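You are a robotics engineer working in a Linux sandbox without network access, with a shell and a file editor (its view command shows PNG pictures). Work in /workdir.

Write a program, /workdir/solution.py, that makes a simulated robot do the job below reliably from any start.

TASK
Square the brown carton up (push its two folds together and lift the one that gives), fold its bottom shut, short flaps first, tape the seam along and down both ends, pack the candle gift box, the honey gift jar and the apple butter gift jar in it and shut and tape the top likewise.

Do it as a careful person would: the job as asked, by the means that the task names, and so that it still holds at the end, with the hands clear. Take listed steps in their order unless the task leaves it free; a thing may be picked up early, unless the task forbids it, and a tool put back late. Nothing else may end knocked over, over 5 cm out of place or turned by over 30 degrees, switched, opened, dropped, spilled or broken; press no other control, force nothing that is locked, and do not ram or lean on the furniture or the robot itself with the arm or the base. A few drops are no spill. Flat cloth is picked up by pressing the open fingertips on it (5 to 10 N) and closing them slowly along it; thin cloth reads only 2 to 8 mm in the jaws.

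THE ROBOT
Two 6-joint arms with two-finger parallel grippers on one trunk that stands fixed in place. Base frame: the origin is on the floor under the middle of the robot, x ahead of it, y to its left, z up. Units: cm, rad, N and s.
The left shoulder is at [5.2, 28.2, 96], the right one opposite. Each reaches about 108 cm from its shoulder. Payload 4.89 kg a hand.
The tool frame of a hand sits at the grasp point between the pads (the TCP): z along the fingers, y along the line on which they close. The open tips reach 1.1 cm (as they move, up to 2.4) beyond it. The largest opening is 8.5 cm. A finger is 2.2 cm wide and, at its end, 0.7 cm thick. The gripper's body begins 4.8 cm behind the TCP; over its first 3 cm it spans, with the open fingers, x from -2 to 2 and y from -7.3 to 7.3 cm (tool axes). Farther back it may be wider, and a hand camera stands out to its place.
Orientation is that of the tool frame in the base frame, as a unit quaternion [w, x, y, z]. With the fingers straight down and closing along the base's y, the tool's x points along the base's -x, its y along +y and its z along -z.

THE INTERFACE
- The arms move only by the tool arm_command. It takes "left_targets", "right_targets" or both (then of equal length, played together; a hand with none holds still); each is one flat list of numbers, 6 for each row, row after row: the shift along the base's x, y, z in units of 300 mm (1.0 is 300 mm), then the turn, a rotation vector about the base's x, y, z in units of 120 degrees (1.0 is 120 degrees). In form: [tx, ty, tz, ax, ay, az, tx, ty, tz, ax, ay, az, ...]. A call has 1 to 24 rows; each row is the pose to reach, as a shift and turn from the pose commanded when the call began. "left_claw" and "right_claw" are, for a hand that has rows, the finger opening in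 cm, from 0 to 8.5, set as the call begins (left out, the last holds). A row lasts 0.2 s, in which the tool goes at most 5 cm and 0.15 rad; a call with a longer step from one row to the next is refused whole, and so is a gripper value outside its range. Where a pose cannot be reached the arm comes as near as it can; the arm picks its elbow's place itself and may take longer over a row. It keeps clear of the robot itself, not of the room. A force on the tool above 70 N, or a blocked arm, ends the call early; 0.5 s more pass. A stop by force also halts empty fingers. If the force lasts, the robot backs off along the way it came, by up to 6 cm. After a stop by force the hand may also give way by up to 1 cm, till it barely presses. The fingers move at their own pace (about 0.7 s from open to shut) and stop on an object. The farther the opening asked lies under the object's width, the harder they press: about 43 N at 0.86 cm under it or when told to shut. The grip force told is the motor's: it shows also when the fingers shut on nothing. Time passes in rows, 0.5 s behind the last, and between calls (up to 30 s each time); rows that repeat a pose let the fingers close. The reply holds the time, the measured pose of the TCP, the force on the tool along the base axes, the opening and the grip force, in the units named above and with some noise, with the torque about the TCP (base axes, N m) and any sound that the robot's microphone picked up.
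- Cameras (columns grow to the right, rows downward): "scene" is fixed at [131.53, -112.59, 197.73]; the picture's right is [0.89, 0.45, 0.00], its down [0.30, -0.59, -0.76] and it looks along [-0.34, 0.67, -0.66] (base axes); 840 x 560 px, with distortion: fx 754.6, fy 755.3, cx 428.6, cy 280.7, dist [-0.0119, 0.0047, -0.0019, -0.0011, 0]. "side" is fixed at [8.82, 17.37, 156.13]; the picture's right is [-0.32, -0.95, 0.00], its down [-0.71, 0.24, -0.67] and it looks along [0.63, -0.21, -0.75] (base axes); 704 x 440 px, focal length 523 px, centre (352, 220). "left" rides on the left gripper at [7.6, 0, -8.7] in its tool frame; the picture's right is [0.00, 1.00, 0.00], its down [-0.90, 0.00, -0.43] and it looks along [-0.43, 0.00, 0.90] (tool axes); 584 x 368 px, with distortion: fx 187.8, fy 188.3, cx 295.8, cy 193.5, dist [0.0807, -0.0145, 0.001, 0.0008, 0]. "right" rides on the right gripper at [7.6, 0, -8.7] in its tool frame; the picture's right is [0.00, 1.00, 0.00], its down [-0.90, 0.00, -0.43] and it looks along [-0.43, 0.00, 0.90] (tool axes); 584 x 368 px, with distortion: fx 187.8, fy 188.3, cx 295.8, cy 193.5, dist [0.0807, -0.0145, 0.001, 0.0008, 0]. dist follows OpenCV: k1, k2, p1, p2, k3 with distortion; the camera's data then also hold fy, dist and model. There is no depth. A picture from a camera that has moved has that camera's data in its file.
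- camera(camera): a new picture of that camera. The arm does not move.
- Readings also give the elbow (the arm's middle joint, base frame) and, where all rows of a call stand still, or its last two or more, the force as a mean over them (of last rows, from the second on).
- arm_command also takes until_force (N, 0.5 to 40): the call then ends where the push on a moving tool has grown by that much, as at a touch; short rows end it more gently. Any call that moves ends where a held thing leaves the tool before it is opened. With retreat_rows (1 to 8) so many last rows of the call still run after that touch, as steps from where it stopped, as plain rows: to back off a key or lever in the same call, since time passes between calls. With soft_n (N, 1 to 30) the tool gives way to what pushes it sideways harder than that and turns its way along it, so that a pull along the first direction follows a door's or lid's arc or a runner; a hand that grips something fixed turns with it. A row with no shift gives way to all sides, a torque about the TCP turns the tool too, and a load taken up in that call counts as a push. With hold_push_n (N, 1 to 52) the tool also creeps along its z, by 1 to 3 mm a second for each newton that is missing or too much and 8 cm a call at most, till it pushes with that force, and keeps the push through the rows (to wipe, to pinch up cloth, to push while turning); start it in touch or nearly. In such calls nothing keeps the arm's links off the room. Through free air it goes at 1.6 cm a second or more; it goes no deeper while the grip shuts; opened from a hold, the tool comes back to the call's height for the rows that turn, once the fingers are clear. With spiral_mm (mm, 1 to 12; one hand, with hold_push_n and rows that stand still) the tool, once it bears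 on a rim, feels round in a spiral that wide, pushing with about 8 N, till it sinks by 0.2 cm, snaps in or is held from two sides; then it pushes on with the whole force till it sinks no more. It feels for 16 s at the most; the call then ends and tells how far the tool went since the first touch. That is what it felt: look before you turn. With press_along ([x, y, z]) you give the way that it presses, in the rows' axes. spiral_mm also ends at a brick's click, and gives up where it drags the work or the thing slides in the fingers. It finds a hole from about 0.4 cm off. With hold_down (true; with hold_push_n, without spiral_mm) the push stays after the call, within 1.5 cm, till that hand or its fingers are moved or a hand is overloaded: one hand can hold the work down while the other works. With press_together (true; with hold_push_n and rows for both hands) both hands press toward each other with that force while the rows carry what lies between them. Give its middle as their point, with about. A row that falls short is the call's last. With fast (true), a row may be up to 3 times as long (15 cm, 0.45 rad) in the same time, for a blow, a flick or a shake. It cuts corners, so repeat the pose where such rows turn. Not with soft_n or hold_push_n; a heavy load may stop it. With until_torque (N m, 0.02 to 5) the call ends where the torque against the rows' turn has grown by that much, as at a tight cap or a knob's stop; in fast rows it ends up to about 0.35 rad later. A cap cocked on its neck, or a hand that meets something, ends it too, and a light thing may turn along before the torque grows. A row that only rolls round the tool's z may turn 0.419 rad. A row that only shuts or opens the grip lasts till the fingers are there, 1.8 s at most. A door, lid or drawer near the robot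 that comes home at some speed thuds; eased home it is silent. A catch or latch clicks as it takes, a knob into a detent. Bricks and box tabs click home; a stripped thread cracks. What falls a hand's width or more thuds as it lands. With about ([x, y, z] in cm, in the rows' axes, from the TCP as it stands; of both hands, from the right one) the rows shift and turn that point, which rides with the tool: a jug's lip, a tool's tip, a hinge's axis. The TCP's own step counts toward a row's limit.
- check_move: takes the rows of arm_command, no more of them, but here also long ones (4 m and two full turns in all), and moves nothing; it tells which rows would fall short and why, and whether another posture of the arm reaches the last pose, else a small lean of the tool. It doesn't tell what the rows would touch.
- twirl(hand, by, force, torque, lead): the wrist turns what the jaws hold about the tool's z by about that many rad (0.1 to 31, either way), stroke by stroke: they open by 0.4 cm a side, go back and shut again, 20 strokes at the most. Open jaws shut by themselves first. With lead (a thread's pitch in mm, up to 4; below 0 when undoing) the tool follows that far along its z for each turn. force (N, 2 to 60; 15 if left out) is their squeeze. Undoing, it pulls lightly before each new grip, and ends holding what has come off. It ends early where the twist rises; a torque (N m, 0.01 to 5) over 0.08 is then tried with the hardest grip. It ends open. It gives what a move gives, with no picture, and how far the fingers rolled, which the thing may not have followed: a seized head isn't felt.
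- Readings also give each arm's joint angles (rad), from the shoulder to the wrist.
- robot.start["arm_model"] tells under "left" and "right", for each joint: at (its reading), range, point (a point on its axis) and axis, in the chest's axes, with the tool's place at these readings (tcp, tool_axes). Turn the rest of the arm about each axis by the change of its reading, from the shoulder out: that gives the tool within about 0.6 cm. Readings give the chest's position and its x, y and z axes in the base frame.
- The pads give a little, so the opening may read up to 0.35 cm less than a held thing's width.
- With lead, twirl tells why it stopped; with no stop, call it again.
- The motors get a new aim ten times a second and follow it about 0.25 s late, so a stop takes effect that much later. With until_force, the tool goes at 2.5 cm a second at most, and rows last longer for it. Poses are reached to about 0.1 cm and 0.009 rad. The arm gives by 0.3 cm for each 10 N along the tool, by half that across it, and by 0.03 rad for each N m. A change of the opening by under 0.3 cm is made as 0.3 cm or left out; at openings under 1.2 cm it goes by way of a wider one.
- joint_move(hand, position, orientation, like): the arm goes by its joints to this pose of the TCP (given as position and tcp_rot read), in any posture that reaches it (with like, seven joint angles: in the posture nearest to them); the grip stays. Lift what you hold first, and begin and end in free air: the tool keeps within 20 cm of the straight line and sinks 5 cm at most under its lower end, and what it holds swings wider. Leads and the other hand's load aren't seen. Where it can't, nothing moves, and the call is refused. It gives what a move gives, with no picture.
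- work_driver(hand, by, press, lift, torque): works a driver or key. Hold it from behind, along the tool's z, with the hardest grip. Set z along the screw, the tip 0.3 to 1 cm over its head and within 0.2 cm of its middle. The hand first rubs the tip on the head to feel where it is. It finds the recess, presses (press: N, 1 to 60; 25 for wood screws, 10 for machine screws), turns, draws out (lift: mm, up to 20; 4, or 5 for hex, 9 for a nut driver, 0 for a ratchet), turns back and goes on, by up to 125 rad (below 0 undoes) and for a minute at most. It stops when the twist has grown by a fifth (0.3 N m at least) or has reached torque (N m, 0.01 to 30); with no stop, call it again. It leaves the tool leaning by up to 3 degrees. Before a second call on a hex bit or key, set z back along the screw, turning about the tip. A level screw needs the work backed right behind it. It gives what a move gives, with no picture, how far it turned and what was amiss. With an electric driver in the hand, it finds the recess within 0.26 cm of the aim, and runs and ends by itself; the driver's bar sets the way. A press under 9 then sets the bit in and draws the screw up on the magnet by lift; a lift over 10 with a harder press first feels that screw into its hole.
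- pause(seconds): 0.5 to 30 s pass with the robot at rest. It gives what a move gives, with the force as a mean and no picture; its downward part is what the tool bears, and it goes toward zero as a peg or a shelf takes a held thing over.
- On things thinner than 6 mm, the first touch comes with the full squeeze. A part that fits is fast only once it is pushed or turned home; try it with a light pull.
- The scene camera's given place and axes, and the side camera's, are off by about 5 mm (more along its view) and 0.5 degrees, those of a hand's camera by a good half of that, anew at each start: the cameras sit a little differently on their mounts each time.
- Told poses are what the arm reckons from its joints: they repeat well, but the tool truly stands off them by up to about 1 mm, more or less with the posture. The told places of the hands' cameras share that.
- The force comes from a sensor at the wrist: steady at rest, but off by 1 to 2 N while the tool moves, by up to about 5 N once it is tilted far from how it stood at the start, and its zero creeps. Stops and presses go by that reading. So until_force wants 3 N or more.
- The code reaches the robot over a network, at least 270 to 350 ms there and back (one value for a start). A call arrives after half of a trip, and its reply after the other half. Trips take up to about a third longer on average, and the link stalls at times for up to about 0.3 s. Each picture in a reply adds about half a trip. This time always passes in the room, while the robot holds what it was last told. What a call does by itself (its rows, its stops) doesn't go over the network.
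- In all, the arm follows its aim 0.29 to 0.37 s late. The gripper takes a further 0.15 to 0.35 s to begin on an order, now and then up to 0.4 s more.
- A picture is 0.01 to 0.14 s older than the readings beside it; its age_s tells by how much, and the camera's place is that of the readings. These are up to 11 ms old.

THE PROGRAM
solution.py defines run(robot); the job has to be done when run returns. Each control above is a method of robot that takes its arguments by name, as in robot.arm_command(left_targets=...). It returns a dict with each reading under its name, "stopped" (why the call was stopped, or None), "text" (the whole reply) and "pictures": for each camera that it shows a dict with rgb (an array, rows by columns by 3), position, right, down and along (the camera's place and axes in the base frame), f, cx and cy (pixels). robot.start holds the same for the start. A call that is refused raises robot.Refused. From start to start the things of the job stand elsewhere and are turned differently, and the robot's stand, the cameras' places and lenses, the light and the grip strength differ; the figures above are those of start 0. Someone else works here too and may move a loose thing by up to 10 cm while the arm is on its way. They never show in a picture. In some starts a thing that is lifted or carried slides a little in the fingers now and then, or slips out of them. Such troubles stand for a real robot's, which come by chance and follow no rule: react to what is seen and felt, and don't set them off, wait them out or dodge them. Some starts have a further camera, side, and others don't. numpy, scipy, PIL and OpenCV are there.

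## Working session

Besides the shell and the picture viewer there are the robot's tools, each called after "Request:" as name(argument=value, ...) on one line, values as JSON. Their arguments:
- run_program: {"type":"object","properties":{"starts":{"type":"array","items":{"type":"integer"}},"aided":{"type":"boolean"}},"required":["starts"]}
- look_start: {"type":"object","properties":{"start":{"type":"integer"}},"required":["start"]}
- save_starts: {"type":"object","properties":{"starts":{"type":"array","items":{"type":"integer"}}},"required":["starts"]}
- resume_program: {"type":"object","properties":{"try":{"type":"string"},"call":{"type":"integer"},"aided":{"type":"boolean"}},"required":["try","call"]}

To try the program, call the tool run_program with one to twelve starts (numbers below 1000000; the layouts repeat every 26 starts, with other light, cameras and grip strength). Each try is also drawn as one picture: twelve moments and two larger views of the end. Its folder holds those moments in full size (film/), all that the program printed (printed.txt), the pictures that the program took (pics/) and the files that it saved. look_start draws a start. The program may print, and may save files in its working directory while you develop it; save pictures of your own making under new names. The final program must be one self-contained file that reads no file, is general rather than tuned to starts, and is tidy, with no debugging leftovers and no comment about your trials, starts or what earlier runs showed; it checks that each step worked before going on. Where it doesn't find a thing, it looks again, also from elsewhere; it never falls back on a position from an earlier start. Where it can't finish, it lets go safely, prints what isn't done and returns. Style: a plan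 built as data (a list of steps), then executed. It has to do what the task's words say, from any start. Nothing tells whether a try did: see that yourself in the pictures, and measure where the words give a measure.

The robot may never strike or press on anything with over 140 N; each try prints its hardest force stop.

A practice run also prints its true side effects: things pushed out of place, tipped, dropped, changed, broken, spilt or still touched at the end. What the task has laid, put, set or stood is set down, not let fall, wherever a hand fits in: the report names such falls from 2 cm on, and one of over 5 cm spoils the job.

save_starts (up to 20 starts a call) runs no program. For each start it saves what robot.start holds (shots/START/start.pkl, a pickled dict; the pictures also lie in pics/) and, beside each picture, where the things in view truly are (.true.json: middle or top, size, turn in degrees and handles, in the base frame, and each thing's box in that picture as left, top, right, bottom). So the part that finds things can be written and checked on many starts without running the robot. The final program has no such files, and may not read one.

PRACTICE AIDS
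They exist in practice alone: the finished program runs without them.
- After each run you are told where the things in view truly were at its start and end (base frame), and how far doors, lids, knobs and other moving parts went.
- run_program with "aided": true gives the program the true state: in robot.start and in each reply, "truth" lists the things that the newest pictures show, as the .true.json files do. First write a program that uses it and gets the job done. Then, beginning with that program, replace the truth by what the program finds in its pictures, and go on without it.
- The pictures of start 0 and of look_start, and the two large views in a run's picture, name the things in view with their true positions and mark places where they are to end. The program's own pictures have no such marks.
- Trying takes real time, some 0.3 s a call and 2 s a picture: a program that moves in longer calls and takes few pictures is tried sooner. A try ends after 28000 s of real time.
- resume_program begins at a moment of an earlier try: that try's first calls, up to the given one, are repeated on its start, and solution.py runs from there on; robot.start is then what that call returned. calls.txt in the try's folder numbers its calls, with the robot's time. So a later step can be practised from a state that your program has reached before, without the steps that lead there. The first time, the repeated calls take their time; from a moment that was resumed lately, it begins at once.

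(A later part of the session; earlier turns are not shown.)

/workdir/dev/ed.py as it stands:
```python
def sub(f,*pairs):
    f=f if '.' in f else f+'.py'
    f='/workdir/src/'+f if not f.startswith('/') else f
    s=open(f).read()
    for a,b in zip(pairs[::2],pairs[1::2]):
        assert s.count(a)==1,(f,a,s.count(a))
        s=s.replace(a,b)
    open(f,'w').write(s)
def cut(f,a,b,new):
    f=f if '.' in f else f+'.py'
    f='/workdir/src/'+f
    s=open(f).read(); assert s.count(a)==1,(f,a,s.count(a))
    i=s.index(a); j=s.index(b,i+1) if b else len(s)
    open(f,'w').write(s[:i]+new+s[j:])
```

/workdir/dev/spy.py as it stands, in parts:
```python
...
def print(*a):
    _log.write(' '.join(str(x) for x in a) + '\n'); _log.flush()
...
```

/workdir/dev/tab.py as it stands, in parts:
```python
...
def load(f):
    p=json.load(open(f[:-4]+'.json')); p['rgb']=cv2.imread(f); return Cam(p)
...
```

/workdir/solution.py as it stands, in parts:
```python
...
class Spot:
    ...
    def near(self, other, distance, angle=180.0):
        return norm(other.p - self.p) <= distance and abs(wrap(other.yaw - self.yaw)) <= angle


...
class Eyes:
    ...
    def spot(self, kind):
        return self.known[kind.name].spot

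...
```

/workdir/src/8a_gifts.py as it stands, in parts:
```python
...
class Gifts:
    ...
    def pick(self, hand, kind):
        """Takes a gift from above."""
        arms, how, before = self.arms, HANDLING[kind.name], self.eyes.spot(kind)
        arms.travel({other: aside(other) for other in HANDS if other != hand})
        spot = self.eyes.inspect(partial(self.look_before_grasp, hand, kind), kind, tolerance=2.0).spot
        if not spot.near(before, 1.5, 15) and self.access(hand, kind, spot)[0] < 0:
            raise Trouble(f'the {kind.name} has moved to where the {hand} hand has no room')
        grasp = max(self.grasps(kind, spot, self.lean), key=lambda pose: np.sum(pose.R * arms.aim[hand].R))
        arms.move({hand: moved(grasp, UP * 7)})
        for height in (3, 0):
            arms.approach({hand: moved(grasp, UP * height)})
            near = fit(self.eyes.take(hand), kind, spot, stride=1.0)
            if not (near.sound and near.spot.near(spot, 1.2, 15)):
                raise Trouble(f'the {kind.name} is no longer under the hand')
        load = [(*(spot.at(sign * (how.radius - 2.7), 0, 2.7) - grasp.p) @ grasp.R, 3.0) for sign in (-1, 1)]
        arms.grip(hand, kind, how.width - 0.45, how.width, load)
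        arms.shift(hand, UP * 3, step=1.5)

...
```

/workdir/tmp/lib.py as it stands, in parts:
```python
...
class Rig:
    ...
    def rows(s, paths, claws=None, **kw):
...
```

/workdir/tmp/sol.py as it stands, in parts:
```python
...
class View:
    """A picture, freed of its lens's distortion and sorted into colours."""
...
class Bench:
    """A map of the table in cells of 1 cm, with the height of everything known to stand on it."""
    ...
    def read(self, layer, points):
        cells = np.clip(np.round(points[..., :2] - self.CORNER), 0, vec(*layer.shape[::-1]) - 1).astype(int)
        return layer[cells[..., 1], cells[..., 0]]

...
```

```bash
cd /workdir; cat > tmp/near4.py <<'E'
import cv2,numpy as np,json,glob,os,sys,pickle
exec(open('/workdir/tmp/sol.py').read())
res=pickle.load(open('/workdir/tmp/near3.pkl','rb'))
for k in ('candl','honey','apple'):
  for up in (3,0):
    v=np.array([[r[6][0]-r[6][1]-r[6][2], r[3]] for r in res if r[1]==k and r[2]==up and r[3]<3])
    print(k,up,len(v),np.percentile(v[:,0],[0,5,25,50,75,100]).round(2),np.percentile(v[:,1],[50,95,100]).round(2))
b=Bench(); rows=[]
for f in ('082_start108/pics/344_right','078_start82/pics/333_right',[r[0] for r in res if r[1]=='candl' and r[2]==0][-1]):
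    f='/workdir/runs/'+f
    j=json.load(open(f+'.json')); j['rgb']=cv2.imread(f+'.png')[...,::-1]; v=View(j,b)
    c=v.colours
    im=np.dstack([c['table']*255,np.maximum(c['green'],c['pale'])*255,np.maximum(c['pale'],np.maximum(c['red'],c['amber']))*255]).astype(np.uint8)
    rows.append(np.hstack([cv2.imread(f+'.png'),im]))
cv2.imwrite('/workdir/tmp/a.png',np.vstack(rows))
E
python3 tmp/near4.py
```

```text
candl 3 128 [0.26 0.32 0.46 0.49 0.52 0.54] [0.09 0.2  0.5 ]
candl 0 128 [0.14 0.25 0.41 0.46 0.5  0.54] [0.12 0.24 0.5 ]
honey 3 99 [0.49 0.58 0.66 0.7  0.74 0.91] [0.09 0.23 0.35]
honey 0 99 [0.38 0.47 0.62 0.68 0.76 0.94] [0.09 0.46 0.62]
apple 3 109 [0.64 0.67 0.74 0.79 0.85 0.99] [0.09 0.19 0.32]
apple 0 111 [0.45 0.62 0.7  0.77 0.84 0.99] [0.09 0.34 0.64]
```

View /workdir/tmp/a.png

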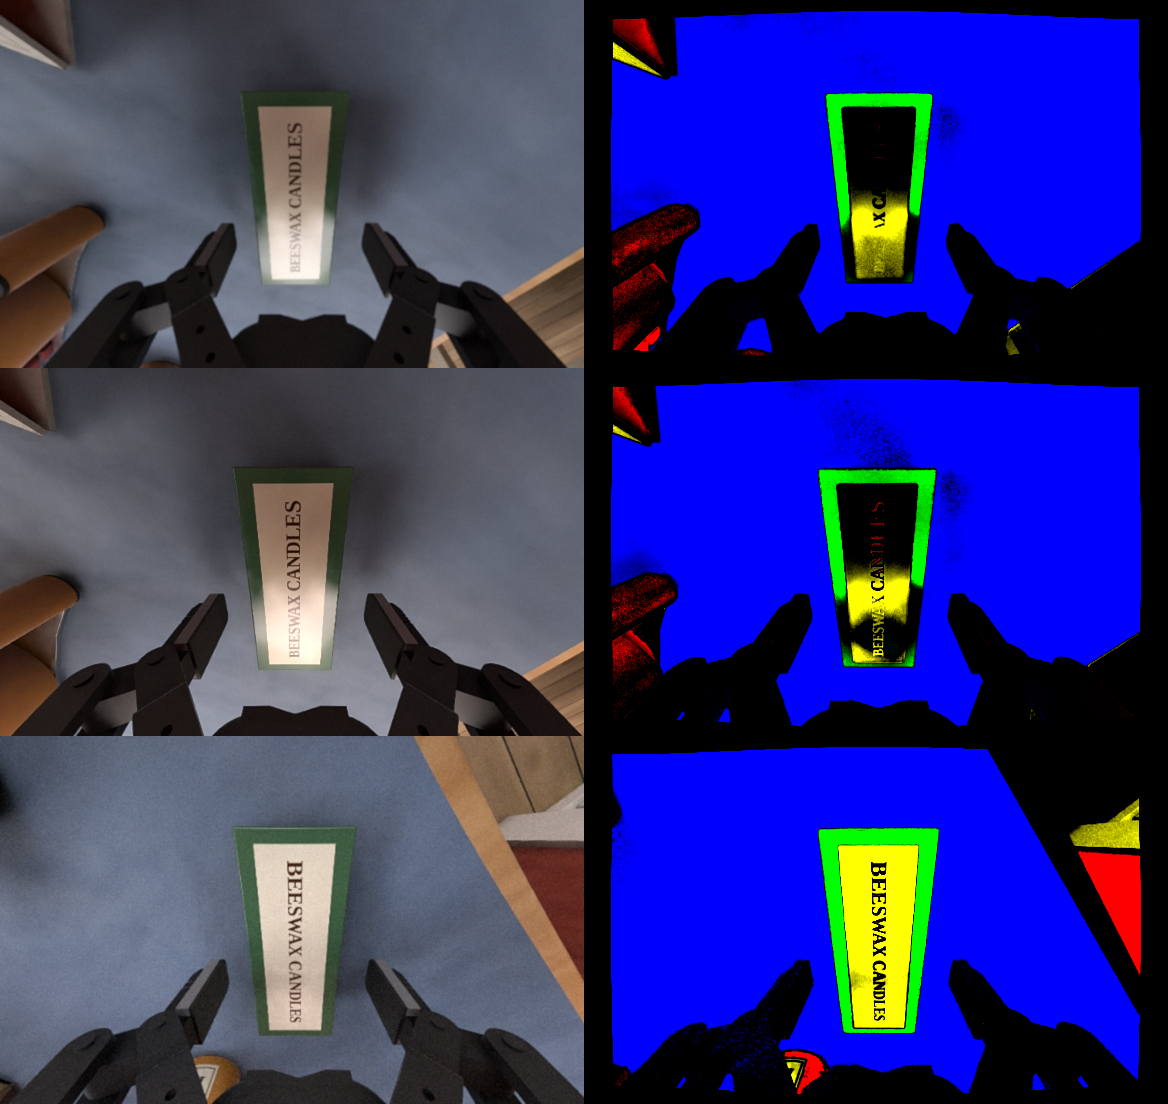

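```bash
cd /workdir/dev; python3 - <<'E'
from ed import *
sub('8a_gifts.py',"if not (near.sound and near.spot.near(spot, 1.2, 15)):","if near.score <= 0 or not near.spot.near(spot, 1.2, 15):")
E
cd /workdir; grep -n "near.score" src/8a_gifts.py; python3 - <<'E'
import pickle
res=pickle.load(open('/workdir/tmp/near3.pkl','rb'))
bad=[r for r in res if r[7]<=0 or r[3]>1.2 or abs(r[4])>15]
print(len(res),len(bad)); print([(r[0].split('/')[0],round(r[3],1)) for r in bad])
E
dev/b.sh final; cp solution.py tmp/solution_083.py; python3 tmp/ends2.py 082_start89 082_start91 082_start92 082_start93 082_start94 082_start95 082_start97 082_start99 082_start101 082_start102 082_start129
```

```text
67:            if near.score <= 0 or not near.spot.near(spot, 1.2, 15):
695 21
[('073_start51', 15.3), ('075_start51', 7.8), ('076_start54', 7.3), ('076_start57', 15.0), ('076_start59', 15.1), ('076_start61', 15.7), ('076_start63', 15.2), ('077_start74', 9.7), ('077_start76', 6.0), ('078_start82', 8.0), ('078_start86', 7.0), ('078_start88', 6.3), ('082_start101', 14.9), ('082_start108', 5.0), ('082_start129', 15.0), ('082_start91', 14.5), ('082_start92', 7.3), ('082_start93', 7.6), ('082_start94', 9.5), ('082_start97', 9.4), ('082_start99', 16.5)]
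```

```bash
cd /workdir; grep -n "sound" src/*.py
```

```text
src/3_sight.py:6:Match = namedtuple('Match', 'kind spot extras score sound')
src/3_sight.py:160:    return max(matches, key=lambda match: (match.sound, match.score))
src/3_sight.py:166:        return bool(bench.read(free & (bench.inset > -2), extent(match).mean(axis=0))), match.sound, match.score
src/3_sight.py:186:    return match._replace(sound=all(rank(match)[:2]))
src/5_eyes.py:105:        if match.sound:
src/5_eyes.py:107:        return match.sound
src/5_eyes.py:154:            if match.sound:
src/8a_gifts.py:169:        return match.spot.p - spot.at(how.place[0], how.place[1] - how.offset) if match.sound else None
```

```bash
cd /workdir; cat runs/082_start94/printed.txt; sed -n 15,45p runs/082_start94/calls.txt | tr '\n' ';'; ls runs/082_start94/pics | grep png | sed -n 10,24p | tr '\n' ' '
```

```text
The carton is packed and taped.
15 35.5 s camera;16 37.1 s arm_command;17 39.7 s arm_command;18 40.0 s camera;19 42.4 s arm_command;20 42.7 s camera;21 45.5 s arm_command;22 46.9 s arm_command;23 50.1 s arm_command;24 52.7 s arm_command;25 54.7 s arm_command;26 56.7 s arm_command;27 58.5 s arm_command;28 58.9 s camera;29 60.5 s arm_command;30 64.1 s arm_command;31 64.5 s camera;32 66.1 s arm_command;33 68.7 s arm_command;34 69.0 s camera;35 71.4 s arm_command;36 71.7 s camera;37 74.3 s arm_command;38 75.6 s arm_command;39 81.5 s arm_command;40 83.0 s arm_command;41 85.6 s arm_command;42 87.3 s arm_command;43 89.4 s arm_command;44 91.2 s arm_command;45 91.5 s camera;008_right.png 011_left.png 012_right.png 013_scene.png 014_side.png 019_left.png 022_left.png 025_left.png 035_left.png 039_left.png 042_left.png 045_left.png 056_left.png 061_left.png 064_left.png 
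```

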